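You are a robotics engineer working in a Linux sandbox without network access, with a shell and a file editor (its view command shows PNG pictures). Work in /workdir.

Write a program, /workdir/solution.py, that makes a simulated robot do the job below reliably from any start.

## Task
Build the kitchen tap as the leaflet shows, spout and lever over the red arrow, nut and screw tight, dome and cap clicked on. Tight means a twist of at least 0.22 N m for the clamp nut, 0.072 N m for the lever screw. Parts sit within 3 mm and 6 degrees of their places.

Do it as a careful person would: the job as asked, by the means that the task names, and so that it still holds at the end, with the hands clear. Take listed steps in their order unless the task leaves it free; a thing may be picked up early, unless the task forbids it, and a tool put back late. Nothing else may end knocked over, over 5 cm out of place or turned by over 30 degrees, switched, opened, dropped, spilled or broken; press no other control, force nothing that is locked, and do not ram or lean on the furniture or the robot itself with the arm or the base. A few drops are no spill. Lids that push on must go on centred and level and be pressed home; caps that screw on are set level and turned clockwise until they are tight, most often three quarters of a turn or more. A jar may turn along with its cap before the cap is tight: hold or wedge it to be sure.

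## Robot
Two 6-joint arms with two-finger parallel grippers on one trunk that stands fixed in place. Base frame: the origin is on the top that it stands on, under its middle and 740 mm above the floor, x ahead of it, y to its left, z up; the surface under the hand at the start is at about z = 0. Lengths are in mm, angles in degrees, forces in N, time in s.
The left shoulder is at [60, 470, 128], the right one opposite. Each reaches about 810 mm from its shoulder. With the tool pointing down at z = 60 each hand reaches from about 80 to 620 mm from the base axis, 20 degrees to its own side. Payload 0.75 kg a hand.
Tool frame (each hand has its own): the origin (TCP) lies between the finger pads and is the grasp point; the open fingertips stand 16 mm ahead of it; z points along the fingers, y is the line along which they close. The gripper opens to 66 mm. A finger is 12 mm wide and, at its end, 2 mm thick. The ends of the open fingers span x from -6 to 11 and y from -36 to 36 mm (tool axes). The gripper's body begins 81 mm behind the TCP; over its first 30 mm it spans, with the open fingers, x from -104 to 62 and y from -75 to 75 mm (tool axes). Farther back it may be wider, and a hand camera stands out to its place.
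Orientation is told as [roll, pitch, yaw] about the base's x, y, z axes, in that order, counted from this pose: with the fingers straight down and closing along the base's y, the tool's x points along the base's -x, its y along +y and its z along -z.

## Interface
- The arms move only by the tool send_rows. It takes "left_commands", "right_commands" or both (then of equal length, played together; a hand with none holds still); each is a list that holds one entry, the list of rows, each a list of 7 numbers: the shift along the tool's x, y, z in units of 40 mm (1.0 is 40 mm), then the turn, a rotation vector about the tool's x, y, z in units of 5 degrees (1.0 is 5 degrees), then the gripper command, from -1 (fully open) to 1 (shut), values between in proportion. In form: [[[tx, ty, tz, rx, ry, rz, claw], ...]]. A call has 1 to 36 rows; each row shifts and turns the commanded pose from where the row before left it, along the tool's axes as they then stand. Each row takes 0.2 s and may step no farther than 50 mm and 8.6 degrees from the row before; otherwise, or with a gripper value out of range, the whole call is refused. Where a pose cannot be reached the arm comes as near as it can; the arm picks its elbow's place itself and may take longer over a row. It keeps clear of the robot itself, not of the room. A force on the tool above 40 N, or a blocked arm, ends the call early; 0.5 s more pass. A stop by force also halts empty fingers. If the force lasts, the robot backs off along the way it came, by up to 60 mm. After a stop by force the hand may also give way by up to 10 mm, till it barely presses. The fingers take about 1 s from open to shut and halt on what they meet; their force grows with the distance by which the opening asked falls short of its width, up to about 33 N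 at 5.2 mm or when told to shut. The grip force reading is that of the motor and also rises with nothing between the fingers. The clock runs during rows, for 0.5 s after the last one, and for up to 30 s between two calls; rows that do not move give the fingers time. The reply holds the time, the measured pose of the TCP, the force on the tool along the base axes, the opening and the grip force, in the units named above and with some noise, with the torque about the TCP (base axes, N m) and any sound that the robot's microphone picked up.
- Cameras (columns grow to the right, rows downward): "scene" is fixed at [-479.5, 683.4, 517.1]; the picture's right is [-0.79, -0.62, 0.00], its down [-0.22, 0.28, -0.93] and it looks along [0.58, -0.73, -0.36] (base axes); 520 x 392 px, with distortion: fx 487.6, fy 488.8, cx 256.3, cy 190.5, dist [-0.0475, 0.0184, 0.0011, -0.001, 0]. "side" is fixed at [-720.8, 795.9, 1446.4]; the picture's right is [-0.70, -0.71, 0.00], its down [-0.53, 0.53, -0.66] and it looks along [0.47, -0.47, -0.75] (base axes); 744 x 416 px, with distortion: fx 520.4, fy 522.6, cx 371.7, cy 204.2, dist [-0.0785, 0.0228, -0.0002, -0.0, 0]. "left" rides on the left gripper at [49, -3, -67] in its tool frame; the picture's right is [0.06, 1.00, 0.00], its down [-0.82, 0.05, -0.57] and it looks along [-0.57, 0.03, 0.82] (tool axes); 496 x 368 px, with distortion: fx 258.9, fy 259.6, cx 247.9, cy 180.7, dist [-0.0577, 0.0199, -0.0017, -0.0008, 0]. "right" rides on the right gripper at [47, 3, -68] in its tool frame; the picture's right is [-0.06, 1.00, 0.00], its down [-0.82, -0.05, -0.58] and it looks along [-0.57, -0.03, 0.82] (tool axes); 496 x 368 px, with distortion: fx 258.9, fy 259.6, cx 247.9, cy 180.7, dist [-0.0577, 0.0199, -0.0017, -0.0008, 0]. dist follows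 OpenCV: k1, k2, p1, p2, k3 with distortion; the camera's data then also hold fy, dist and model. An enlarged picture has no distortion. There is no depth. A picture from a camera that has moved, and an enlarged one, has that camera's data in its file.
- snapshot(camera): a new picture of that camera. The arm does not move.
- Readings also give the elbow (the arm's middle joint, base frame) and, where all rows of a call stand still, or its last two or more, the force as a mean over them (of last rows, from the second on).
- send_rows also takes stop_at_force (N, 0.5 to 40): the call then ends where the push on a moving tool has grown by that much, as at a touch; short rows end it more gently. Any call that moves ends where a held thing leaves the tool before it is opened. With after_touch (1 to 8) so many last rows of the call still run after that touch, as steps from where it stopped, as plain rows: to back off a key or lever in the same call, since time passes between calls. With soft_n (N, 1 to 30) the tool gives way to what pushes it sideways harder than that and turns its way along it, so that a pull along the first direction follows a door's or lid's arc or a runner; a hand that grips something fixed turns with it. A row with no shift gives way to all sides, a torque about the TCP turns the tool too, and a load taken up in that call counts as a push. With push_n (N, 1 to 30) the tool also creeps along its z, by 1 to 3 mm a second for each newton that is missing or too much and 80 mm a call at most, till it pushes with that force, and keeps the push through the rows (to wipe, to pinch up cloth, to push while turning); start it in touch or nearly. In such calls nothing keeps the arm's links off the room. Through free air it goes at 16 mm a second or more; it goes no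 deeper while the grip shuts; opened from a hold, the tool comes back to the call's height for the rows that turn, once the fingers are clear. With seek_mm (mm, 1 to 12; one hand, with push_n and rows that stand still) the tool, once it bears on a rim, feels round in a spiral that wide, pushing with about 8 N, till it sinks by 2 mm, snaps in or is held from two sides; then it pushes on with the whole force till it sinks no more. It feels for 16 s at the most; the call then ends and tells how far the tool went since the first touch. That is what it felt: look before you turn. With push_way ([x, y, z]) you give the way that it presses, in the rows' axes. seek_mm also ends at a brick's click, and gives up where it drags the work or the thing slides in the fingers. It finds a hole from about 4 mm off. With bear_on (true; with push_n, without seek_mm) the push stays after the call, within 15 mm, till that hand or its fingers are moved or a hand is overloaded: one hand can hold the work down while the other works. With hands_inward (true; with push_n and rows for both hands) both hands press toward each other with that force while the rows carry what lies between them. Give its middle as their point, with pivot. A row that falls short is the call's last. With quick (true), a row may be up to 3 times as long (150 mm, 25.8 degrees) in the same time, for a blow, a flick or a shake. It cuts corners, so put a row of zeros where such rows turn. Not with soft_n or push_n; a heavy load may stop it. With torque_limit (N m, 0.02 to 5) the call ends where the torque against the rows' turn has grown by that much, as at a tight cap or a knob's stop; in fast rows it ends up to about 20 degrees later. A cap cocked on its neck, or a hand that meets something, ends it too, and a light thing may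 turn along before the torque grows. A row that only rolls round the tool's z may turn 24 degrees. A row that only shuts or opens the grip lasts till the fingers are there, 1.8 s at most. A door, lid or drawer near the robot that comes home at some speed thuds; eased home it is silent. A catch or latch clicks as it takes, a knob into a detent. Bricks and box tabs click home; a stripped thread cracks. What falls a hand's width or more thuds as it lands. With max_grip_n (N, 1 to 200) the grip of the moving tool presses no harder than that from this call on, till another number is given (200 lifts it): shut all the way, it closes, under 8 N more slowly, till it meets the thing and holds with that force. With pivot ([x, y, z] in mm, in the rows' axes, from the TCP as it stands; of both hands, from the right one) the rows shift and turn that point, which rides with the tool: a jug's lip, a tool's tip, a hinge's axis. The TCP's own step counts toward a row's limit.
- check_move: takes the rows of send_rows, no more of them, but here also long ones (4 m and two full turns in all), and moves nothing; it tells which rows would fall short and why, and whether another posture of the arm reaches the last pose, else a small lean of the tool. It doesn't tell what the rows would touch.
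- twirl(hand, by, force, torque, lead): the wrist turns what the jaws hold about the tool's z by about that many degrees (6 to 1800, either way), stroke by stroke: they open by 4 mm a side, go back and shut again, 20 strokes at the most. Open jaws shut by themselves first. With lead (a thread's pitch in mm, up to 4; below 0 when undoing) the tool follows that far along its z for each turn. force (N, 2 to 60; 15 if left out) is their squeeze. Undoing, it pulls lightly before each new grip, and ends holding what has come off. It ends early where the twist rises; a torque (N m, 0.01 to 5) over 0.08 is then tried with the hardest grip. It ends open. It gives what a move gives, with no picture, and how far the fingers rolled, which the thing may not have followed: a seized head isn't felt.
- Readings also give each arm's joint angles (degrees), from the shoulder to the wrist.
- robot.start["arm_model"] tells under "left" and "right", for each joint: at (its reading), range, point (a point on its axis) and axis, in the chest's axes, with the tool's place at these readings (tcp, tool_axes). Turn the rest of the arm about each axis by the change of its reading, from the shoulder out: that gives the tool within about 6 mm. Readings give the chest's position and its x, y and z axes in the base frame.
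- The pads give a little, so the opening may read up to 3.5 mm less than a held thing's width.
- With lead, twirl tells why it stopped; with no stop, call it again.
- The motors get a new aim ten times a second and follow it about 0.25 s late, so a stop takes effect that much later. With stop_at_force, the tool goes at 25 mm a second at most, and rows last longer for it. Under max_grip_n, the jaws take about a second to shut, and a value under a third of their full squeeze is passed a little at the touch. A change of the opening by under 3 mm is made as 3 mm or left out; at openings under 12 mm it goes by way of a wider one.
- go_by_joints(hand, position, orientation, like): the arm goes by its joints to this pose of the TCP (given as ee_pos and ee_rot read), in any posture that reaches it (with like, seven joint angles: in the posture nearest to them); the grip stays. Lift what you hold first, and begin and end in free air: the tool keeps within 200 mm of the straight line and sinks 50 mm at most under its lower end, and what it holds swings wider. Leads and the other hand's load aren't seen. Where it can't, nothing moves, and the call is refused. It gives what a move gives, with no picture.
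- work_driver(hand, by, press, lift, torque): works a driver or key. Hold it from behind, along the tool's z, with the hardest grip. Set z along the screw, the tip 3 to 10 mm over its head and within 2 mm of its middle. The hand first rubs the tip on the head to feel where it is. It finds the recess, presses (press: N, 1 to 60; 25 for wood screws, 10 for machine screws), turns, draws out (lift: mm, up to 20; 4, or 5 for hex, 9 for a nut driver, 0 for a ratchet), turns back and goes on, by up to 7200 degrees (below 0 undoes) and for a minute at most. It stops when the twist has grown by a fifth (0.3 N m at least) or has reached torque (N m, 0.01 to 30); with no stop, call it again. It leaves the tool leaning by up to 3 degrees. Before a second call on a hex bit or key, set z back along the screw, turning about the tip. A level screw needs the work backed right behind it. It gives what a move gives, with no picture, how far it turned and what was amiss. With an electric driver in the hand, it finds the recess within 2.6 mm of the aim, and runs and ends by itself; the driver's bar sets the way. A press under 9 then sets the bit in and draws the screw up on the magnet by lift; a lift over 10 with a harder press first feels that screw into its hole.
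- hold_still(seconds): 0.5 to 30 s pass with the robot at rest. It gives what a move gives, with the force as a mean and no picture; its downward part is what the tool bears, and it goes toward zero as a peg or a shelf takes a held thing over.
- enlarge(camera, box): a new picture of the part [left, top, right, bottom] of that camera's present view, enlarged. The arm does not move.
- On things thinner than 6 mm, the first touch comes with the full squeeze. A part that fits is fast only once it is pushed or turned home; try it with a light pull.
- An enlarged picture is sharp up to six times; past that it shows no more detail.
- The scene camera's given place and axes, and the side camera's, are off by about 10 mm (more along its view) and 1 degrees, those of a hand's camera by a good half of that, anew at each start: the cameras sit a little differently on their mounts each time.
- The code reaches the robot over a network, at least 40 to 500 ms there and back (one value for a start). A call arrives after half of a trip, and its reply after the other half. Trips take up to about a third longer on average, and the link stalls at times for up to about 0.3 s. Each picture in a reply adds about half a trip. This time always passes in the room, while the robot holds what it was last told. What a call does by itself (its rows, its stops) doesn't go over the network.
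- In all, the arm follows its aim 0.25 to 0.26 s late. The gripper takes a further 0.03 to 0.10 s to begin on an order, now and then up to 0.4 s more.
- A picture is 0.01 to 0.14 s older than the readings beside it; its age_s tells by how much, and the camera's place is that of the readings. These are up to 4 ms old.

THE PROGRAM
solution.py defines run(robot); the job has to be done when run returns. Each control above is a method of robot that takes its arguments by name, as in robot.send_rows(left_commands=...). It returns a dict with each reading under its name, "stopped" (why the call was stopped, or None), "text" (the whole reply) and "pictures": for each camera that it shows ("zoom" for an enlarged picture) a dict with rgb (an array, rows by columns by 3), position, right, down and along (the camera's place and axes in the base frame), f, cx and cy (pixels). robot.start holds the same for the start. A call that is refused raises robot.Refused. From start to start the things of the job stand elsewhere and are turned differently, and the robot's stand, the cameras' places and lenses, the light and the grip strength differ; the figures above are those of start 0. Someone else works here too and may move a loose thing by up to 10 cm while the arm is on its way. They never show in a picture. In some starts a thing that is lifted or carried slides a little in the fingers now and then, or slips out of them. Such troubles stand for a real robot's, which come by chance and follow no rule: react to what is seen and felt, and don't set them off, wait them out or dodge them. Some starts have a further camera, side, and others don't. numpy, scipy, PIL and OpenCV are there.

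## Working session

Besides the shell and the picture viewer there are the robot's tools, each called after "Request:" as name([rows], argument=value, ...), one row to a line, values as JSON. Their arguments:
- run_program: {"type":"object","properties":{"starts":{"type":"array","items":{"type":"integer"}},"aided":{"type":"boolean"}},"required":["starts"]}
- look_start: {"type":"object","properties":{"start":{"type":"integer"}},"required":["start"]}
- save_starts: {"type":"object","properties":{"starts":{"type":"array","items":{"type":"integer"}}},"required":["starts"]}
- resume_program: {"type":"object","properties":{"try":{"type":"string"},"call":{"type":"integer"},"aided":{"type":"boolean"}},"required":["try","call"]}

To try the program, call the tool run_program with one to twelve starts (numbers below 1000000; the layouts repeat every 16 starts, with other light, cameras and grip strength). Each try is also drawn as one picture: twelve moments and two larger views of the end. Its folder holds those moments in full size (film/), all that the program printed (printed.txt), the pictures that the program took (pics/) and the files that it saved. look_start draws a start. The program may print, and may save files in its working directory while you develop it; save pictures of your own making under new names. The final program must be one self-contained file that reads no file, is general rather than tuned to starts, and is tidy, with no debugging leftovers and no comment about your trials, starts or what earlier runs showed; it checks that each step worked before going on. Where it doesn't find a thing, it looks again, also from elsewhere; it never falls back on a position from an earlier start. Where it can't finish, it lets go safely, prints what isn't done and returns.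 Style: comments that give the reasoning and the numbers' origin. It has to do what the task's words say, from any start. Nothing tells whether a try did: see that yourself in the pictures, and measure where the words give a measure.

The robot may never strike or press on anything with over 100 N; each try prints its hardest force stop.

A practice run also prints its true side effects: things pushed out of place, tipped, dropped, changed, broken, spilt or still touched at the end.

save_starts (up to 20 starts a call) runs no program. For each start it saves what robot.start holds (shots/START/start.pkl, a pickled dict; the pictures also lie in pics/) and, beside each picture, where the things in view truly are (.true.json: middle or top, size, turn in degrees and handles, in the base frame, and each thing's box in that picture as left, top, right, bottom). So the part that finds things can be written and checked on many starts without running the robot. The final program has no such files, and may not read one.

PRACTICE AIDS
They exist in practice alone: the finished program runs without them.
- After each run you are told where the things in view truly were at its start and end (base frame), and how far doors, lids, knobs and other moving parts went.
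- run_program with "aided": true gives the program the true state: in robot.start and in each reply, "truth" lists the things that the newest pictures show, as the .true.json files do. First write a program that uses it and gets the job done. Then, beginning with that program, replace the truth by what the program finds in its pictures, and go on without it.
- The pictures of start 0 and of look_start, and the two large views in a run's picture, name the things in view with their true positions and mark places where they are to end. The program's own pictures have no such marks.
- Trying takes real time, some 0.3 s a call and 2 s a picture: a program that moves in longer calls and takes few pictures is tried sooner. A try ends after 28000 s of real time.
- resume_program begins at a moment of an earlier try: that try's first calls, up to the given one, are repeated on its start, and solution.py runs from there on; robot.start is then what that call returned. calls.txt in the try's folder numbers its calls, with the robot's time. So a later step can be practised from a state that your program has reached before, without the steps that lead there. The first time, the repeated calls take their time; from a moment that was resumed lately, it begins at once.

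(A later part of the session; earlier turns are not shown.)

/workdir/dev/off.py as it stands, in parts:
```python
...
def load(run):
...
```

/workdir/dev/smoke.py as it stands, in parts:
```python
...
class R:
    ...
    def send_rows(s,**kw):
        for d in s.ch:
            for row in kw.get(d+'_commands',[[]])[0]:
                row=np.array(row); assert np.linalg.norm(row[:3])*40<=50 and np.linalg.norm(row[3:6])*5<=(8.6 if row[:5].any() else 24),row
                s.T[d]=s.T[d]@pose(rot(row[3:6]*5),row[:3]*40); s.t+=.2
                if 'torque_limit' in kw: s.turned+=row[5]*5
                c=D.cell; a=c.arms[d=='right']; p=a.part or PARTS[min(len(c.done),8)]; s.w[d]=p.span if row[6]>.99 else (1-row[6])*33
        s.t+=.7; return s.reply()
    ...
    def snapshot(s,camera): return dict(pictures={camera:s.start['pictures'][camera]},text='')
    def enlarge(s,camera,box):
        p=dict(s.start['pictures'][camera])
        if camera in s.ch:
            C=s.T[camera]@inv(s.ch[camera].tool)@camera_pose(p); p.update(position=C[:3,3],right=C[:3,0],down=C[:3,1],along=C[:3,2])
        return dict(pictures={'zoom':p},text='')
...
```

Request:
run_program(starts=[192,193,196,198,200,201,202,203,206,207])

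```text
start 192: the program ran to its end; ended at 1275 s after 1132 calls; force stops 0; side effects: none; picture: runs/044_start192/film.png
truly, at the start (base frame, mm): base ring middle [141.0, 1.0, 5.0], turned -170.0 degrees; tap spout middle [290.0, 313.0, 43.0], turned -90.0 degrees; slip ring middle [165.0, 322.0, 15.0], turned -89.0 degrees; tap cartridge middle [228.0, -172.0, 33.0], turned -131.0 degrees; tap lever middle [315.0, -24.0, 7.0], turned -67.0 degrees; clamp nut middle [339.0, 98.0, 7.0], turned 77.0 degrees; dome cover middle [39.0, -275.0, 12.0], turned 120.0 degrees; lever screw middle [152.0, 98.0, 4.0], turned -6.0 degrees; lever cap middle [241.0, -255.0, 5.0], turned 145.0 degrees; cross screwdriver middle [359.0, -184.0, 106.0], turned 92.0 degrees; leaflet middle [508.0, 70.0, 133.0], turned -84.0 degrees
truly, at the end (base frame, mm): base ring middle [229.0, 60.0, 55.0], turned 97.0 degrees; tap spout middle [230.0, 144.0, 101.0], turned -90.0 degrees; slip ring middle [230.0, 61.0, 109.0], turned -65.0 degrees; tap cartridge middle [230.0, 58.0, 124.0], turned -90.0 degrees; tap lever middle [230.0, 94.0, 153.0], turned -90.0 degrees; clamp nut middle [230.0, 60.0, 122.0], turned 18.0 degrees; dome cover middle [230.0, 60.0, 124.0], turned 107.0 degrees; lever screw middle [230.0, 60.0, 157.0], turned -162.0 degrees; lever cap middle [230.0, 60.0, 167.0], turned 174.0 degrees; cross screwdriver middle [359.0, -184.0, 106.0], turned 92.0 degrees
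On the way: the dome is not between the fingers
The tap is built; the clamp nut bore 0.373 N m and the screw bore 0.097 N m.

start 193: the program ran to its end; ended at 1839 s after 1226 calls; force stops 0; side effects: none; picture: runs/044_start193/film.png
truly, at the start (base frame, mm): base ring middle [449.0, 60.0, 5.0], turned -21.0 degrees; tap spout middle [414.0, 252.0, 28.0], turned 42.0 degrees; slip ring middle [265.0, 320.0, 15.0], turned -90.0 degrees; tap cartridge middle [244.0, -265.0, 33.0], turned 59.0 degrees; tap lever middle [430.0, -74.0, 7.0], turned 36.0 degrees; clamp nut middle [355.0, -299.0, 7.0], turned -101.0 degrees; dome cover middle [86.0, -201.0, 12.0], turned 132.0 degrees; lever screw middle [198.0, -181.0, 3.0], turned -96.0 degrees; lever cap middle [319.0, -86.0, 5.0], turned -43.0 degrees; cross screwdriver middle [459.0, -184.0, 106.0], turned 92.0 degrees; leaflet middle [651.0, 108.0, 133.0], turned -91.0 degrees
truly, at the end (base frame, mm): base ring middle [329.0, 60.0, 55.0], turned -118.0 degrees; tap spout middle [331.0, 144.0, 101.0], turned -91.0 degrees; slip ring middle [330.0, 61.0, 109.0], turned -60.0 degrees; tap cartridge middle [330.0, 59.0, 124.0], turned -91.0 degrees; tap lever middle [331.0, 94.0, 153.0], turned -91.0 degrees; clamp nut middle [330.0, 60.0, 122.0], turned -102.0 degrees; dome cover middle [330.0, 60.0, 124.0], turned 158.0 degrees; lever cap middle [330.0, 61.0, 167.0], turned -83.0 degrees; cross screwdriver middle [459.0, -184.0, 106.0], turned 92.0 degrees
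On the way: the spout has turned; stopped in row 1 (left hand): the held thing left the tool; stopped in row 11 (left hand): the held thing left the tool; stopped in row 19 (left hand): the held thing left the tool
The tap is built; the clamp nut bore 0.363 N m and the screw bore 0.106 N m.

start 196: the program ran to its end; ended at 1244 s after 1059 calls; force stops 0; side effects: none; picture: runs/044_start196/film.png
truly, at the start (base frame, mm): base ring middle [98.0, 230.0, 5.0], turned 92.0 degrees; tap spout middle [349.0, 307.0, 28.0], turned -32.0 degrees; slip ring middle [215.0, 270.0, 15.0], turned -90.0 degrees; tap cartridge middle [193.0, 91.0, 33.0], turned -93.0 degrees; tap lever middle [295.0, -158.0, 9.0], turned 119.0 degrees; clamp nut middle [149.0, -127.0, 7.0], turned -101.0 degrees; dome cover middle [57.0, -249.0, 12.0], turned 126.0 degrees; lever screw middle [235.0, -282.0, 3.0], turned 106.0 degrees; lever cap middle [369.0, -105.0, 5.0], turned 169.0 degrees; cross screwdriver middle [409.0, -235.0, 106.0], turned 92.0 degrees; leaflet middle [611.0, 69.0, 133.0], turned -86.0 degrees
truly, at the end (base frame, mm): base ring middle [280.0, 10.0, 55.0], turned -33.0 degrees; tap spout middle [279.0, 94.0, 101.0], turned -89.0 degrees; slip ring middle [280.0, 11.0, 109.0], turned -47.0 degrees; tap cartridge middle [280.0, 9.0, 124.0], turned -92.0 degrees; tap lever middle [281.0, 44.0, 153.0], turned -91.0 degrees; clamp nut middle [280.0, 10.0, 122.0], turned -74.0 degrees; dome cover middle [280.0, 10.0, 124.0], turned -119.0 degrees; lever cap middle [280.0, 11.0, 167.0], turned -71.0 degrees; cross screwdriver middle [409.0, -235.0, 106.0], turned 92.0 degrees
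The tap is built; the clamp nut bore 0.424 N m and the screw bore 0.097 N m.

start 198: the program ran to its end; ended at 1899 s after 1201 calls; force stops 0; side effects: none; picture: runs/044_start198/film.png
truly, at the start (base frame, mm): base ring middle [119.0, 128.0, 5.0], turned -37.0 degrees; tap spout middle [425.0, 263.0, 28.0], turned -81.0 degrees; slip ring middle [270.0, 320.0, 15.0], turned -88.0 degrees; tap cartridge middle [250.0, -169.0, 33.0], turned 174.0 degrees; tap lever middle [90.0, -310.0, 7.0], turned -64.0 degrees; clamp nut middle [416.0, -362.0, 7.0], turned 153.0 degrees; dome cover middle [568.0, -224.0, 12.0], turned -119.0 degrees; lever screw middle [276.0, 205.0, 3.0], turned 160.0 degrees; lever cap middle [330.0, 178.0, 5.0], turned -17.0 degrees; cross screwdriver middle [459.0, -184.0, 106.0], turned 92.0 degrees; leaflet middle [616.0, 127.0, 133.0], turned -96.0 degrees
truly, at the end (base frame, mm): base ring middle [330.0, 60.0, 55.0], turned -21.0 degrees; tap spout middle [327.0, 144.0, 101.0], turned -88.0 degrees; slip ring middle [330.0, 61.0, 109.0], turned 1.0 degrees; tap cartridge middle [330.0, 59.0, 124.0], turned -92.0 degrees; tap lever middle [331.0, 94.0, 153.0], turned -91.0 degrees; clamp nut middle [330.0, 60.0, 122.0], turned 166.0 degrees; dome cover middle [330.0, 60.0, 124.0], turned -60.0 degrees; lever screw middle [330.0, 60.0, 157.0], turned -114.0 degrees; lever cap middle [330.0, 60.0, 167.0], turned -159.0 degrees; cross screwdriver middle [459.0, -184.0, 106.0], turned 92.0 degrees
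On the way: the left arm was stopped on its way: stopped in row 4 (left hand): the held thing left the tool; the commanded pose is now the measured one; the left arm was stopped on its way: stopped in row 10 (left hand): the held thing left the tool; the commanded pose is now the measured one; the left arm was stopped on its way: stopped in row 31 (left hand): the held thing left the tool; the commanded pose is now the measured one; stopped in row 4 (left hand): the held thing left the tool; stopped in row 10 (left hand): the held thing left the tool; stopped in row 31 (left hand): the held thing left the tool
The tap is built; the clamp nut bore 0.328 N m and the screw bore 0.096 N m.

start 200: the program ran to its end; ended at 1764 s after 1222 calls; force stops 0; side effects: none; picture: runs/044_start200/film.png
truly, at the start (base frame, mm): base ring middle [185.0, 371.0, 5.0], turned -116.0 degrees; tap spout middle [333.0, 209.0, 28.0], turned 90.0 degrees; slip ring middle [215.0, 270.0, 15.0], turned -90.0 degrees; tap cartridge middle [161.0, 48.0, 33.0], turned 1.0 degrees; tap lever middle [263.0, -418.0, 7.0], turned 121.0 degrees; clamp nut middle [282.0, -297.0, 7.0], turned -177.0 degrees; dome cover middle [118.0, -219.0, 12.0], turned -14.0 degrees; lever screw middle [276.0, -121.0, 3.0], turned -121.0 degrees; lever cap middle [222.0, -132.0, 5.0], turned 86.0 degrees; cross screwdriver middle [409.0, -235.0, 106.0], turned 92.0 degrees; leaflet middle [577.0, 125.0, 133.0], turned -81.0 degrees
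truly, at the end (base frame, mm): base ring middle [279.0, 10.0, 55.0], turned -150.0 degrees; tap spout middle [281.0, 94.0, 101.0], turned -91.0 degrees; slip ring middle [280.0, 11.0, 109.0], turned -30.0 degrees; tap cartridge middle [280.0, 8.0, 124.0], turned -92.0 degrees; tap lever middle [281.0, 44.0, 153.0], turned -92.0 degrees; clamp nut middle [280.0, 10.0, 122.0], turned 139.0 degrees; dome cover middle [280.0, 10.0, 124.0], turned 133.0 degrees; lever cap middle [280.0, 10.0, 167.0], turned 159.0 degrees; cross screwdriver middle [409.0, -235.0, 106.0], turned 92.0 degrees
On the way: stopped in row 10 (left hand): the held thing left the tool; stopped in row 10 (left hand): the held thing left the tool; stopped in row 10 (left hand): the held thing left the tool; stopped in row 17 (left hand): the held thing left the tool
The tap is built; the clamp nut bore 0.328 N m and the screw bore 0.105 N m.

start 201: the program ran to its end; ended at 1540 s after 1185 calls; force stops 0; side effects: none; picture: runs/044_start201/film.png
truly, at the start (base frame, mm): base ring middle [292.0, 344.0, 5.0], turned -173.0 degrees; tap spout middle [343.0, 174.0, 28.0], turned 99.0 degrees; slip ring middle [210.0, 318.0, 15.0], turned -96.0 degrees; tap cartridge middle [132.0, 116.0, 33.0], turned 13.0 degrees; tap lever middle [260.0, -263.0, 7.0], turned 161.0 degrees; clamp nut middle [175.0, -65.0, 7.0], turned -102.0 degrees; dome cover middle [155.0, -220.0, 12.0], turned 180.0 degrees; lever screw middle [113.0, 9.0, 3.0], turned -95.0 degrees; lever cap middle [493.0, -64.0, 5.0], turned -9.0 degrees; cross screwdriver middle [409.0, -185.0, 106.0], turned 92.0 degrees; leaflet middle [550.0, 299.0, 133.0], turned -81.0 degrees
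truly, at the end (base frame, mm): base ring middle [280.0, 59.0, 55.0], turned -170.0 degrees; tap spout middle [278.0, 144.0, 101.0], turned -88.0 degrees; slip ring middle [280.0, 61.0, 109.0], turned 18.0 degrees; tap cartridge middle [280.0, 58.0, 124.0], turned -91.0 degrees; tap lever middle [280.0, 94.0, 153.0], turned -91.0 degrees; clamp nut middle [280.0, 60.0, 122.0], turned 18.0 degrees; dome cover middle [280.0, 60.0, 124.0], turned -162.0 degrees; lever cap middle [280.0, 60.0, 167.0], turned 21.0 degrees; cross screwdriver middle [409.0, -185.0, 106.0], turned 92.0 degrees; leaflet middle [550.0, 299.0, 133.0], turned -81.0 degrees
On the way: the base ring is not where it was
The tap is built; the clamp nut bore 0.331 N m and the screw bore 0.088 N m.

start 202: the program ran to its end; ended at 1388 s after 1191 calls; force stops 0; side effects: none; picture: runs/044_start202/film.png
truly, at the start (base frame, mm): base ring middle [82.0, 176.0, 5.0], turned -64.0 degrees; tap spout middle [417.0, 38.0, 28.0], turned 97.0 degrees; slip ring middle [215.0, 270.0, 15.0], turned -90.0 degrees; tap cartridge middle [302.0, -216.0, 33.0], turned 23.0 degrees; tap lever middle [49.0, -270.0, 7.0], turned -100.0 degrees; clamp nut middle [72.0, -114.0, 7.0], turned 96.0 degrees; dome cover middle [503.0, -299.0, 12.0], turned -162.0 degrees; lever screw middle [306.0, -267.0, 3.0], turned -47.0 degrees; lever cap middle [357.0, -112.0, 5.0], turned -165.0 degrees; cross screwdriver middle [409.0, -235.0, 106.0], turned 92.0 degrees; leaflet middle [606.0, 30.0, 133.0], turned -93.0 degrees
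truly, at the end (base frame, mm): base ring middle [280.0, 10.0, 55.0], turned -170.0 degrees; tap spout middle [279.0, 94.0, 101.0], turned -89.0 degrees; slip ring middle [280.0, 11.0, 109.0], turned 105.0 degrees; tap cartridge middle [280.0, 9.0, 124.0], turned -93.0 degrees; tap lever middle [283.0, 44.0, 153.0], turned -93.0 degrees; clamp nut middle [280.0, 10.0, 122.0], turned 168.0 degrees; dome cover middle [280.0, 10.0, 124.0], turned -34.0 degrees; lever cap middle [281.0, 11.0, 167.0], turned 93.0 degrees; cross screwdriver middle [409.0, -235.0, 106.0], turned 92.0 degrees
On the way: stopped in row 17 (left hand): the held thing left the tool; stopped in row 13 (left hand): the held thing left the tool
The tap is built; the clamp nut bore 0.343 N m and the screw bore 0.107 N m.

start 203: the program ran to its end; ended at 1390 s after 1057 calls; force stops 0; side effects: none; picture: runs/044_start203/film.png
truly, at the start (base frame, mm): base ring middle [137.0, 196.0, 5.0], turned 17.0 degrees; tap spout middle [280.0, 373.0, 43.0], turned -114.0 degrees; slip ring middle [165.0, 320.0, 15.0], turned -90.0 degrees; tap cartridge middle [328.0, 216.0, 33.0], turned -160.0 degrees; tap lever middle [94.0, -293.0, 7.0], turned 159.0 degrees; clamp nut middle [341.0, 22.0, 7.0], turned 124.0 degrees; dome cover middle [100.0, -11.0, 12.0], turned -22.0 degrees; lever screw middle [447.0, -108.0, 3.0], turned 2.0 degrees; lever cap middle [520.0, -71.0, 5.0], turned -133.0 degrees; cross screwdriver middle [359.0, -185.0, 106.0], turned 92.0 degrees; leaflet middle [531.0, 196.0, 133.0], turned -84.0 degrees
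truly, at the end (base frame, mm): base ring middle [230.0, 59.0, 55.0], turned 136.0 degrees; tap spout middle [231.0, 144.0, 101.0], turned -91.0 degrees; slip ring middle [230.0, 60.0, 109.0], turned -74.0 degrees; tap cartridge middle [230.0, 58.0, 124.0], turned -91.0 degrees; tap lever middle [230.0, 94.0, 153.0], turned -90.0 degrees; clamp nut middle [230.0, 60.0, 122.0], turned 45.0 degrees; dome cover middle [230.0, 60.0, 124.0], turned -47.0 degrees; lever cap middle [230.0, 60.0, 167.0], turned -146.0 degrees; cross screwdriver middle [359.0, -185.0, 106.0], turned 92.0 degrees; leaflet middle [531.0, 196.0, 133.0], turned -84.0 degrees
On the way: the spout has turned
The tap is built; the clamp nut bore 0.470 N m and the screw bore 0.091 N m.

start 206: the program ran to its end; ended at 1504 s after 1840 calls; force stops 0; side effects: none; picture: runs/044_start206/film.png
truly, at the start (base frame, mm): base ring middle [154.0, 236.0, 5.0], turned -32.0 degrees; tap spout middle [400.0, 182.0, 28.0], turned 83.0 degrees; slip ring middle [215.0, 270.0, 15.0], turned -90.0 degrees; tap cartridge middle [166.0, -90.0, 33.0], turned 78.0 degrees; tap lever middle [317.0, -387.0, 7.0], turned 74.0 degrees; clamp nut middle [360.0, 25.0, 7.0], turned -128.0 degrees; dome cover middle [246.0, -144.0, 12.0], turned -114.0 degrees; lever screw middle [469.0, -14.0, 3.0], turned 173.0 degrees; lever cap middle [402.0, -53.0, 5.0], turned -5.0 degrees; cross screwdriver middle [409.0, -235.0, 106.0], turned 92.0 degrees; leaflet middle [604.0, 62.0, 133.0], turned -93.0 degrees
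truly, at the end (base frame, mm): base ring middle [281.0, 10.0, 55.0], turned -134.0 degrees; tap spout middle [283.0, 94.0, 101.0], turned -92.0 degrees; slip ring middle [223.0, 16.0, 3.0], turned -77.0 degrees; tap cartridge middle [166.0, -90.0, 33.0], turned 78.0 degrees; tap lever middle [317.0, -387.0, 7.0], turned 74.0 degrees; clamp nut middle [360.0, 25.0, 7.0], turned -128.0 degrees; dome cover middle [246.0, -144.0, 12.0], turned -114.0 degrees; lever screw middle [469.0, -14.0, 3.0], turned 173.0 degrees; lever cap middle [402.0, -53.0, 5.0], turned -5.0 degrees; cross screwdriver middle [409.0, -235.0, 106.0], turned 92.0 degrees
On the way: the left arm was stopped on its way: stopped in row 15 (left hand): the held thing left the tool; the commanded pose is now the measured one; the slip ring is not between the fingers; the slip ring is nowhere to be seen; the slip ring is nowhere to be seen; the slip ring is nowhere to be seen; the slip ring is nowhere to be seen; the slip ring is nowhere to be seen; the slip ring is nowhere to be seen; the slip ring is nowhere to be seen; the slip ring is nowhere to be seen; the slip ring is nowhere to be seen; stopped in row 15 (left hand): the held thing left the tool
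Not done: the slip ring is nowhere to be seen; the slip ring is not fitted; the cartridge is not fitted; the clamp nut is not fitted; the dome is not fitted; the lever is not fitted; the screw is not fitted; the cap is not fitted

start 207: the program ran to its end; ended at 1460 s after 1172 calls; force stops 0; side effects: none; picture: runs/044_start207/film.png
truly, at the start (base frame, mm): base ring middle [379.0, 204.0, 5.0], turned 154.0 degrees; tap spout middle [63.0, 210.0, 28.0], turned -124.0 degrees; slip ring middle [215.0, 270.0, 15.0], turned -90.0 degrees; tap cartridge middle [476.0, -57.0, 33.0], turned 79.0 degrees; tap lever middle [452.0, -377.0, 7.0], turned 178.0 degrees; clamp nut middle [377.0, -58.0, 7.0], turned -143.0 degrees; dome cover middle [184.0, -150.0, 12.0], turned -42.0 degrees; lever screw middle [345.0, -210.0, 3.0], turned -63.0 degrees; lever cap middle [218.0, -428.0, 5.0], turned -45.0 degrees; cross screwdriver middle [409.0, -235.0, 106.0], turned 92.0 degrees; leaflet middle [611.0, 25.0, 133.0], turned -90.0 degrees
truly, at the end (base frame, mm): base ring middle [281.0, 10.0, 55.0], turned 31.0 degrees; tap spout middle [279.0, 94.0, 101.0], turned -89.0 degrees; slip ring middle [280.0, 11.0, 109.0], turned -45.0 degrees; tap cartridge middle [280.0, 9.0, 124.0], turned -92.0 degrees; tap lever middle [279.0, 44.0, 153.0], turned -89.0 degrees; clamp nut middle [280.0, 10.0, 122.0], turned -103.0 degrees; dome cover middle [280.0, 10.0, 124.0], turned -40.0 degrees; lever screw middle [280.0, 10.0, 157.0], turned 58.0 degrees; lever cap middle [280.0, 10.0, 167.0], turned -27.0 degrees; cross screwdriver middle [409.0, -235.0, 106.0], turned 92.0 degrees
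On the way: the left arm was stopped on its way: stopped in row 8 (left hand): the held thing left the tool; the commanded pose is now the measured one; the spout has turned; the right arm was stopped on its way: stopped in row 6 (right hand): the held thing left the tool; the commanded pose is now the measured one; stopped in row 8 (left hand): the held thing left the tool; stopped in row 6 (right hand): the held thing left the tool
The tap is built; the clamp nut bore 0.333 N m and the screw bore 0.102 N m.
```

View /workdir/runs/044_start206/film.png

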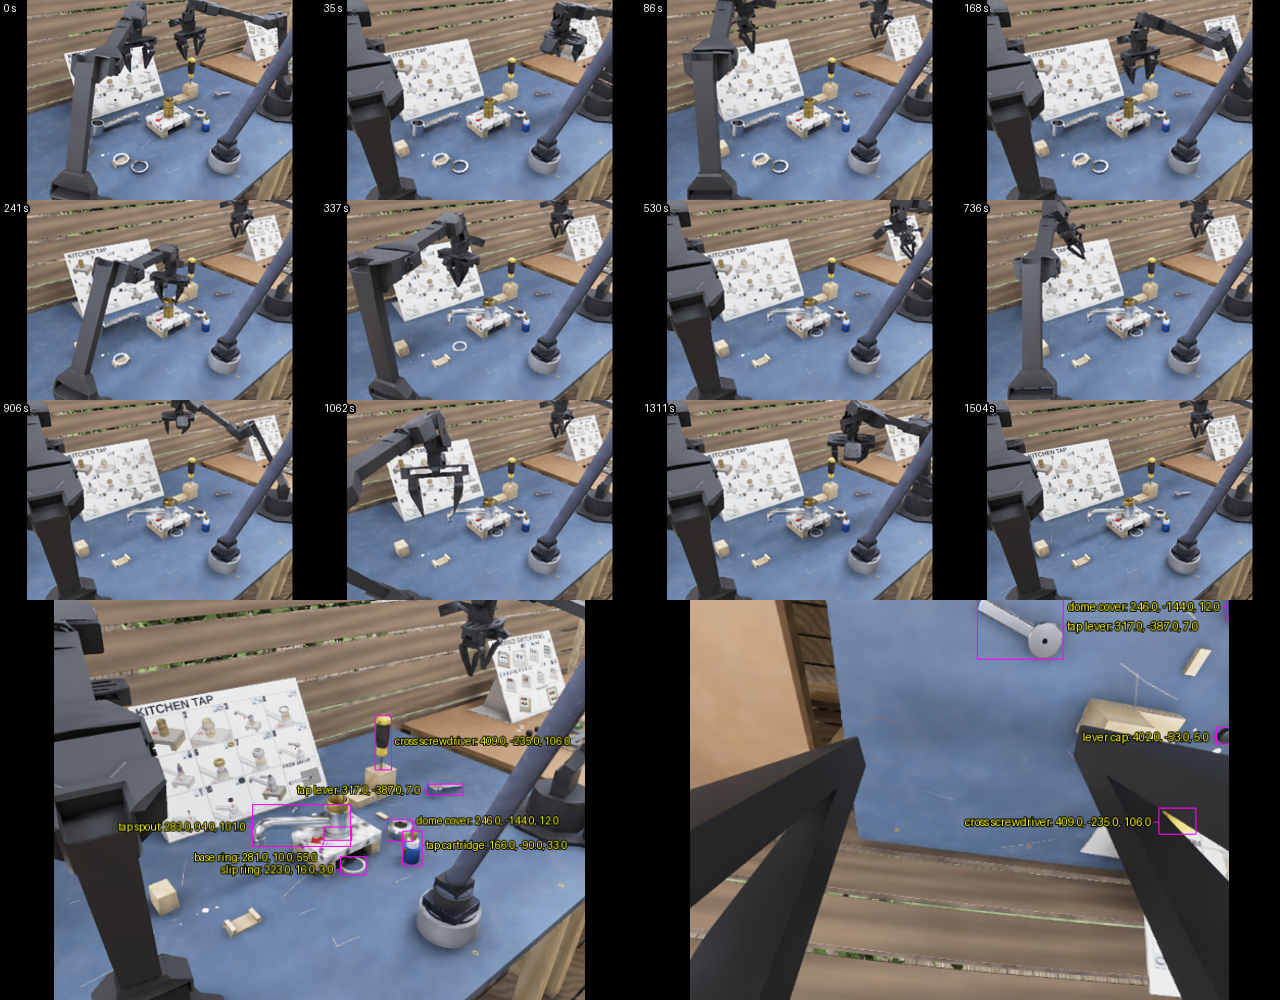

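```bash
cd /workdir; ls runs/044_start206 runs/044_start206/film; ls runs/044_start206/pics | wc -l; awk '{print $1,$2,$4}' runs/044_start206/calls.txt | awk '{if($3!=p){printf "\n%s %s %s",$1,$2,$3; n=0} else printf "."; p=$3}' | sed -n 60,190p; ls runs/044_start206/pics | head -8
```

```text
runs/044_start206:
calls.txt
film
film.png
pics
printed.txt
solution.py

runs/044_start206/film:
00_0s.png
01_35s.png
02_86s.png
03_168s.png
04_241s.png
05_337s.png
06_530s.png
07_736s.png
08_906s.png
09_1062s.png
10_1311s.png
11_1504s.png
2592
113 118.9 enlarge
114 127.2 send_rows
115 128.0 go_by_joints
116 133.3 send_rows
117 133.4 enlarge
118 137.1 send_rows
119 137.2 enlarge
120 139.8 send_rows
121 139.9 enlarge
122 143.3 send_rows
123 143.4 enlarge
124 156.3 send_rows
125 156.4 enlarge
126 162.2 send_rows
127 162.3 enlarge.
129 168.2 send_rows
130 168.3 enlarge.
132 172.6 send_rows
133 172.7 enlarge.
135 178.7 send_rows
136 179.5 go_by_joints
137 186.3 send_rows
138 186.4 enlarge.
140 190.3 send_rows
141 190.4 enlarge.
143 194.2 send_rows
144 194.3 enlarge.
146 198.6 send_rows
147 198.7 enlarge.
149 202.8 send_rows
150 202.9 enlarge.
152 207.0 send_rows
153 207.1 enlarge.
155 211.1 send_rows
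156 211.1 enlarge
157 213.1 send_rows.......
165 221.0 enlarge
166 228.5 send_rows
167 228.5 enlarge
168 230.0 send_rows..
171 231.6 enlarge
172 232.5 send_rows................................
205 261.4 enlarge
206 264.9 send_rows
207 265.0 enlarge
208 267.0 send_rows........
217 274.9 enlarge
218 283.0 send_rows.
220 284.9 enlarge
221 286.5 send_rows....
226 289.7 enlarge
227 290.5 send_rows............................
256 316.5 enlarge
257 319.2 send_rows
258 319.3 enlarge
259 323.1 send_rows
260 323.1 enlarge
261 325.2 send_rows......
268 332.4 enlarge
269 336.8 send_rows.
271 339.2 enlarge....
276 342.8 send_rows
277 342.8 enlarge
278 348.5 send_rows
279 348.6 enlarge
280 350.7 send_rows........
289 359.7 enlarge
290 365.7 send_rows
291 365.7 enlarge
292 373.0 send_rows..........
303 386.6 enlarge....
308 389.1 send_rows
309 389.2 enlarge
310 391.4 send_rows
311 391.4 enlarge
312 393.7 send_rows..........
323 405.9 enlarge....
328 408.7 send_rows
329 408.8 enlarge....
334 411.7 send_rows
335 411.8 enlarge....
340 419.4 send_rows
341 420.2 go_by_joints
342 424.0 send_rows
343 424.1 enlarge....
348 426.6 send_rows
349 426.7 enlarge....
354 432.9 send_rows
355 433.7 go_by_joints
356 438.3 send_rows
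357 438.4 enlarge....
362 440.5 send_rows
363 440.5 enlarge....
368 445.5 send_rows
369 446.4 go_by_joints
370 449.4 send_rows
371 449.4 enlarge....
376 452.3 send_rows
377 452.4 enlarge....
382 458.1 send_rows
383 458.9 go_by_joints
384 462.5 send_rows
385 462.5 enlarge....
390 465.0 send_rows
391 465.1 enlarge....
396 467.2 send_rows
397 467.3 enlarge....
402 470.4 send_rows
403 470.4 enlarge....
408 473.7 send_rows
409 473.8 enlarge....
414 478.5 send_rows
415 479.3 go_by_joints
416 483.9 send_rows
417 484.0 enlarge....
422 486.3 send_rows
423 486.3 enlarge....
428 488.9 send_rows
429 488.9 enlarge....
434 491.8 send_rows
435 491.9 enlarge....
440 494.4 send_rows
441 494.4 enlarge....
446 502.2 send_rows
447 503.0 go_by_joints
448 505.8 send_rows
449 505.9 enlarge....
454 508.1 send_rows
455 508.2 enlarge....
460 510.7 send_rows
461 510.8 enlarge....
000_left.json
000_left.png
000_right.json
000_right.png
000_scene.json
000_scene.png
000_side.json
000_side.png
```

```bash
cd /workdir && python3 - <<'E'
import glob,cv2,numpy as np,json
calls=[l.split() for l in open('runs/044_start206/calls.txt')]
en=[c for c in calls if c[3]=='enlarge']
pics=sorted(glob.glob('runs/044_start206/pics/*zoom*.png'),key=lambda f:int(f.split('/')[-1].split('_')[0]))
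print(len(en),len(pics),pics[:2])
tiles=[]
for c,f in zip(en,pics):
    if int(c[0]) in (260,268,271,277,279,289,291,303,309,311,323,329):
        im=cv2.imread(f); j=json.load(open(f[:-3]+'json'))
        cv2.putText(im,f'#{c[0]} {c[1]}s cam {np.round(j["position"])}',(5,20),0,.55,(0,0,255),2); tiles.append(cv2.resize(im,(480,356)))
cv2.imwrite('v/a.png',np.vstack([np.hstack(tiles[i:i+4]) for i in (0,4,8)]))
print('\n'.join(' '.join(c) for c in calls[276:324]))
E
```

```text
1292 1292 ['runs/044_start206/pics/006_zoom.png', 'runs/044_start206/pics/007_zoom.png']
277 342.8 s enlarge
278 348.5 s send_rows
279 348.6 s enlarge
280 350.7 s send_rows
281 351.6 s send_rows
282 352.4 s send_rows
283 353.2 s send_rows
284 354.0 s send_rows
285 355.0 s send_rows
286 355.9 s send_rows
287 357.6 s send_rows
288 359.6 s send_rows
289 359.7 s enlarge
290 365.7 s send_rows
291 365.7 s enlarge
292 373.0 s send_rows
293 375.2 s send_rows
294 376.2 s send_rows
295 377.2 s send_rows
296 378.2 s send_rows
297 378.9 s send_rows
298 379.7 s send_rows
299 380.7 s send_rows
300 382.1 s send_rows
301 384.3 s send_rows
302 386.5 s send_rows
303 386.6 s enlarge
304 386.7 s enlarge
305 386.8 s enlarge
306 386.9 s enlarge
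307 387.0 s enlarge
308 389.1 s send_rows
309 389.2 s enlarge
310 391.4 s send_rows
311 391.4 s enlarge
312 393.7 s send_rows
313 394.7 s send_rows
314 395.5 s send_rows
315 396.3 s send_rows
316 397.1 s send_rows
317 397.8 s send_rows
318 399.8 s send_rows
319 400.8 s send_rows
320 402.2 s send_rows
321 403.8 s send_rows
322 405.8 s send_rows
323 405.9 s enlarge
324 406.0 s enlarge
```

View /workdir/v/a.png

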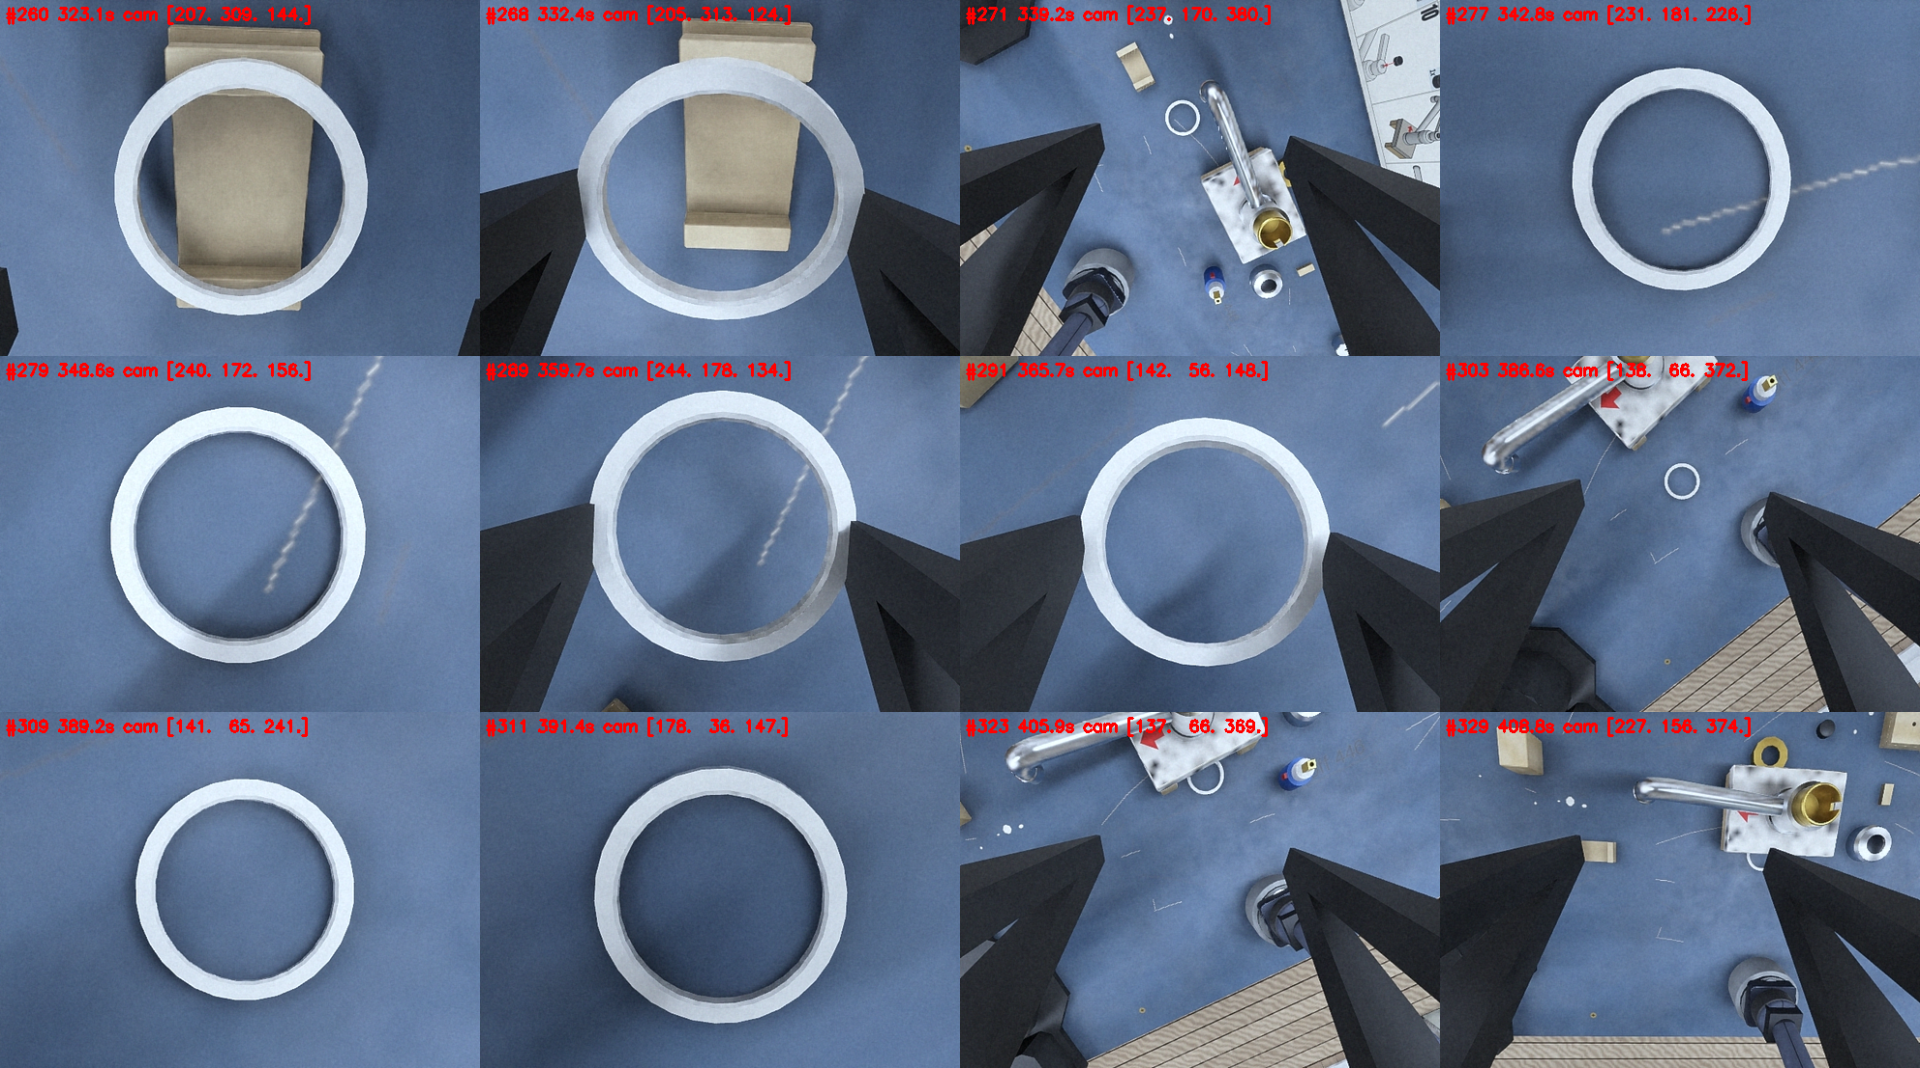

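```bash
cd /workdir && cat > solution.py <<'E'
import numpy as np
def run(robot):
    def show(tag, r):
        t=[(x['centre'],x.get('tilt')) for x in r.get('truth',[]) if x['name']=='slip ring']
        print(tag, r['clock'], r.get('left_ee_pos'), r.get('left_ee_rot'), r.get('left_force'), r.get('left_width'), r.get('left_grasp_force'), r.get('stopped'), t)
    def pic():
        r=robot.snapshot(camera='left'); print([(x['centre'],x.get('tilt')) for x in r.get('truth',[]) if x['name']=='slip ring'])
        robot.enlarge(camera='left',box=[118,80,378,273])
    show('start',robot.start); pic()
    r=robot.send_rows(left_commands=[[[0,0,0,0,0,0,1]]*3],max_grip_n=200); show('shut',r); pic()
E
cat src/46_parts.py | sed -n 75,200p
```

```text
def lying(height, tilt=0, roll=0):
    """The pose of a part on the bench."""
    return shift(Z * height) @ turn(Y * tilt) @ turn(X * roll)


SIGHT_STEPS = np.r_[0.6, np.arange(1.5, 30, 1.5), np.arange(30, 120, 3)]


class Part:
    """A part in the frame it has on the tap: the origin under its hub, x along the arrow.

    Once it has fallen over it shows other edges, which on_side and inverted give.
    """

    def __init__(self, name, pieces, seat, entry, grip, yaws=range(0, 360, 15), period=0, detail=0.25,
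                 rests=(lying(0),), falls=(), on_side=(), inverted=()):
        self.name, self.pieces = name, pieces
        self.seat, self.entry = seat, entry  # the origin's height when home, and where it first meets the tap
        self.span, self.waist, self.bite = grip  # its width and height where gripped; how far the tips reach past
        self.yaws = yaws  # the turns at which it can be gripped
        self.period = period  # the turn after which it looks the same again; 0 for a round part
        self.detail = detail  # mm to a pixel for fitting it
        self.rests, self.falls = list(rests), list(falls)  # how it is laid out; how else it may lie after a fall
        self.fallen = [Part(name, shown, seat, entry, grip) if shown else self for shown in (on_side, inverted)]
        self.mark = Z * (-5 if lean(rests[0]) > 45 else pieces[0].high)  # what it is sought by: its top, or its middle
        self.solids = [piece.hull for piece in pieces if not piece.hole]
        self.corners = np.vstack(self.solids)
        self.skin = np.vstack([piece.skin() for piece in pieces if not piece.hole])
        self.skin = self.skin[np.unique(np.round(self.skin / 3), axis=0, return_index=True)[1]]

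    def toppled(self, T):
        return lean(T) > 45 + lean(self.rests[0])

    def holds(self, points):
        inside = np.zeros(len(points), bool)
        for piece in self.pieces:
            inside[piece.holds(points)] = not piece.hole
        return inside

    def hides(self, points, eye):
        sight = points[:, None] + unit(eye - points)[:, None] * SIGHT_STEPS[:, None]
        return self.holds(sight.reshape(-1, 3)).reshape(sight.shape[:2]).any(1)

    def outline(self, eye):
        outline = Outline()
        outline.rows = np.concatenate([piece.outline(eye).rows for piece in self.pieces if piece.edges])
        return outline.keep(~self.hides(outline.points, eye))


BODY = Prism(BODY_RADIUS, SLAB_TOP, BODY_TOP, "")
SLAB = Prism(box(SLAB_BACK, SLAB_FRONT, SLAB_SIDE), 0, SLAB_TOP, "")
BASE_RING = Part("base ring", [
    Prism(28.0, 0, 10, "top"), Prism(22.6, 9.4, 10, "top", hole=True), Prism(21.45, 0, 9.15, "top", hole=True),
], seat=50, entry=124, grip=(54, 7, 4.5))
SPOUT = Part("spout", [
    Prism(25.9, 0, 48, "top"), Prism(9.5, 30, 175, "sides", frame=shift(Z * 16) @ turn(Y * 71.5)),
    Prism(10, 52, 80, "", frame=shift(X * 181)), Prism(21.3, 0, 48, "top", hole=True),
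], seat=59, entry=124, grip=(50, 45, 3.5), yaws=(90, 270), period=360, detail=0.35,
    rests=[lying(6.3, 14), lying(0)], falls=[lying(25, 5, 90), lying(25, 5, -90)], on_side=[
    Prism(25.9, 0, 48, "top foot sides"), Prism(9.5, 30, 175, "sides", frame=shift(Z * 16) @ turn(Y * 71.5)),
])
SLIP_RING = Part("slip ring", [
    Prism(26.0, 0, 5, "top foot"), Prism(21.4, 0, 5, "top", hole=True),
], seat=107, entry=124, grip=(50, 4.5, 3.5), rests=[lying(0), lying(12)])
CARTRIDGE = Part("cartridge", [
    Prism(17.5, 0, 33.5, "top foot sides"), Prism(12.1, 33.5, 48, "top foot sides"),
    Prism(box(-4.75, 4.75, 4.75), 48, 66, "top foot sides", YELLOW),
    Prism(box(-20.5, -17, 3), 23, 33, "top foot sides", RED),
], seat=91, entry=124, grip=(24, 44, 4.5), period=360, falls=[lying(17, 90)], on_side=[
    Prism(17.5, 0, 33.5, "top foot sides"), Prism(12.1, 33.5, 48, "top sides"), Prism(6, 48, 66, ""),
])
NUT = Part("clamp nut", [
    Prism(twelve_sided(24.4), 0, 14, "top foot sides", YELLOW), Prism(twelve_sided(13.35), 0, 14, "top", hole=True),
], seat=115, entry=124, grip=(47, 8, 5), yaws=range(0, 360, 30), period=30)
DOME = Part("dome", [
    Prism(27.9, 0, 17.9, "top"), Prism(24.8, 17, 23, "top"), Prism(14.3, 0, 25, "top", hole=True),
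], seat=111.5, entry=129, grip=(54, 13, 5), falls=[lying(25, 180)], inverted=[
    Prism(27.9, 0, 1, "foot"), Prism(25.7, 0, 1, "foot", hole=True), Prism(14.3, 24.5, 25, "foot", hole=True),
])
LEVER = Part("lever", [
    Prism(18.5, 0, 16.5, ""), Prism(17.6, 16, 18, "top"), Prism(box(17, 84.7, 8), 7, 13, "top"),
    Prism(box(17, 82.2, 5.6), 12, 15.5, "top"), Prism(2.8, 0, 18, "top", hole=True),
], seat=144, entry=157, grip=(37, 10, 5), yaws=(0, 30, 150, 180, 210, 330), period=360,
    rests=[lying(1.9, 6), lying(0)], falls=[lying(18, 178), lying(18, 7, 90), lying(18, 7, -90)], on_side=[
    Prism(box(-17, 17, 8.75), 0, 0.1, "top", frame=lying(8.75, 0, 90)),
    Prism(box(19, 84, 3), 0, 0.1, "top", frame=lying(11.5, 0, 90)),
], inverted=[
    Prism(18.0, 0, 18, "foot"), Prism(box(17, 84.7, 8), 10, 13, "foot"), Prism(box(17, 82.2, 5.6), 7.5, 11, "foot"),
    Prism(2.8, 13, 18, "foot", hole=True), Prism(box(-5.2, 5.2, 5.2), 0, 13, "foot", hole=True),
])
SCREW = Part("screw", [
    Prism(4.3, 0, 3, "foot sides"), Prism(3.55, 2.8, 4.1, "top"), Prism(2.3, -13.1, 0, "sides"),
    Prism(1.85, -13.8, -13.1, "foot"),
], seat=162, entry=171.3, grip=(8.6, 1.5, 2.6), yaws=(0, 12, -12), rests=[lying(4.2, 80)])
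CAP = Part("cap", [
    Prism(10.95, 0, 8.5, "top foot sides"),
], seat=162, entry=166, grip=(22, 6.5, 4), detail=0.18, falls=[lying(10.6, 90)])
BORE = Part("cap's bore", [
    Prism(10.95, 0, 8.5, ""), Prism(5.9, 0, 5, "foot", hole=True),
], seat=162, entry=166, grip=(22, 6.5, 4), detail=0.18)
CROWN = Prism(6, 8.5, 10.2, "")  # the cap's rounded top
PARTS = [BASE_RING, SPOUT, SLIP_RING, CARTRIDGE, NUT, DOME, LEVER, SCREW, CAP]  # in the leaflet's order


def before(part):
    return PARTS[:PARTS.index(part)]


def built_on(part):
    """The part together with what is on the tap before it, which hides some of its edges."""
    under = [(BODY, 0)] + [(piece, other.seat) for other in before(part) for piece in other.pieces if not piece.hole]
    whole = copy.copy(part)
    whole.pieces = part.pieces + [Prism(piece.radius or piece.corners, piece.low, piece.high, "",
                                        frame=shift(Z * (seat - part.seat)) @ piece.frame) for piece, seat in under]
    return whole


def fit_part(view, part, guesses, reach, spread):
    """The pose near any of the guesses at which the part's outline best matches the picture."""
    shape = part.fallen[int(lean(guesses[0]) > 135)] if part.toppled(guesses[0]) else part
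    coarse, fine = (Overlay(v, v.camera, shape.outline, v.fingers(part))
                    for v in (view.reduced(guesses[0][:3, 3], part.detail * k) for k in (3, 1)))
    starts = sorted((coarse.slide(T, reach) + (T,) for T in guesses), key=lambda start: -start[1])[:3]
    fits = [refine([fine], refine([coarse], T, guess, spread, (3, 2)).pose, guess, spread) for T, _, guess in starts]
    return max(fits + [refine([fine], guesses[0], guesses[0], spread)], key=worth)
```

Request:
resume_program(try="044_start206", call=317, aided=true)

```text
start 206: the program ran to its end; ended at 400 s after 5 calls; force stops 0; side effects: none; picture: runs/045_start206/film.png
truly, at the start (base frame, mm): base ring middle [154.0, 236.0, 5.0], turned -32.0 degrees; tap spout middle [400.0, 182.0, 28.0], turned 83.0 degrees; slip ring middle [215.0, 270.0, 15.0], turned -90.0 degrees; tap cartridge middle [166.0, -90.0, 33.0], turned 78.0 degrees; tap lever middle [317.0, -387.0, 7.0], turned 74.0 degrees; clamp nut middle [360.0, 25.0, 7.0], turned -128.0 degrees; dome cover middle [246.0, -144.0, 12.0], turned -114.0 degrees; lever screw middle [469.0, -14.0, 3.0], turned 173.0 degrees; lever cap middle [402.0, -53.0, 5.0], turned -5.0 degrees; cross screwdriver middle [409.0, -235.0, 106.0], turned 92.0 degrees; leaflet middle [604.0, 62.0, 133.0], turned -93.0 degrees
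truly, at the end (base frame, mm): base ring middle [281.0, 10.0, 55.0], turned -134.0 degrees; tap spout middle [283.0, 94.0, 101.0], turned -92.0 degrees; slip ring middle [223.0, 16.0, 3.0], turned -77.0 degrees; tap cartridge middle [166.0, -90.0, 33.0], turned 78.0 degrees; tap lever middle [317.0, -387.0, 7.0], turned 74.0 degrees; clamp nut middle [360.0, 25.0, 7.0], turned -128.0 degrees; dome cover middle [246.0, -144.0, 12.0], turned -114.0 degrees; lever screw middle [469.0, -14.0, 3.0], turned 173.0 degrees; lever cap middle [402.0, -53.0, 5.0], turned -5.0 degrees; cross screwdriver middle [409.0, -235.0, 106.0], turned 92.0 degrees
start 397.8 [137.6, 54.0, 13.9] [2.3, 0.6, 146.8] [0.8, -1.8, 3.9] 65.9 0.1 None [([223.0, 16.0, 3.0], 0)]
[([223.0, 16.0, 3.0], 0)]
shut 400.1 [136.8, 54.6, 12.7] [2.4, 0.3, 146.8] [0.7, -1.8, 2.3] 0.0 24.9 None [([223.0, 16.0, 3.0], 0)]
[([223.0, 16.0, 3.0], 0)]
```

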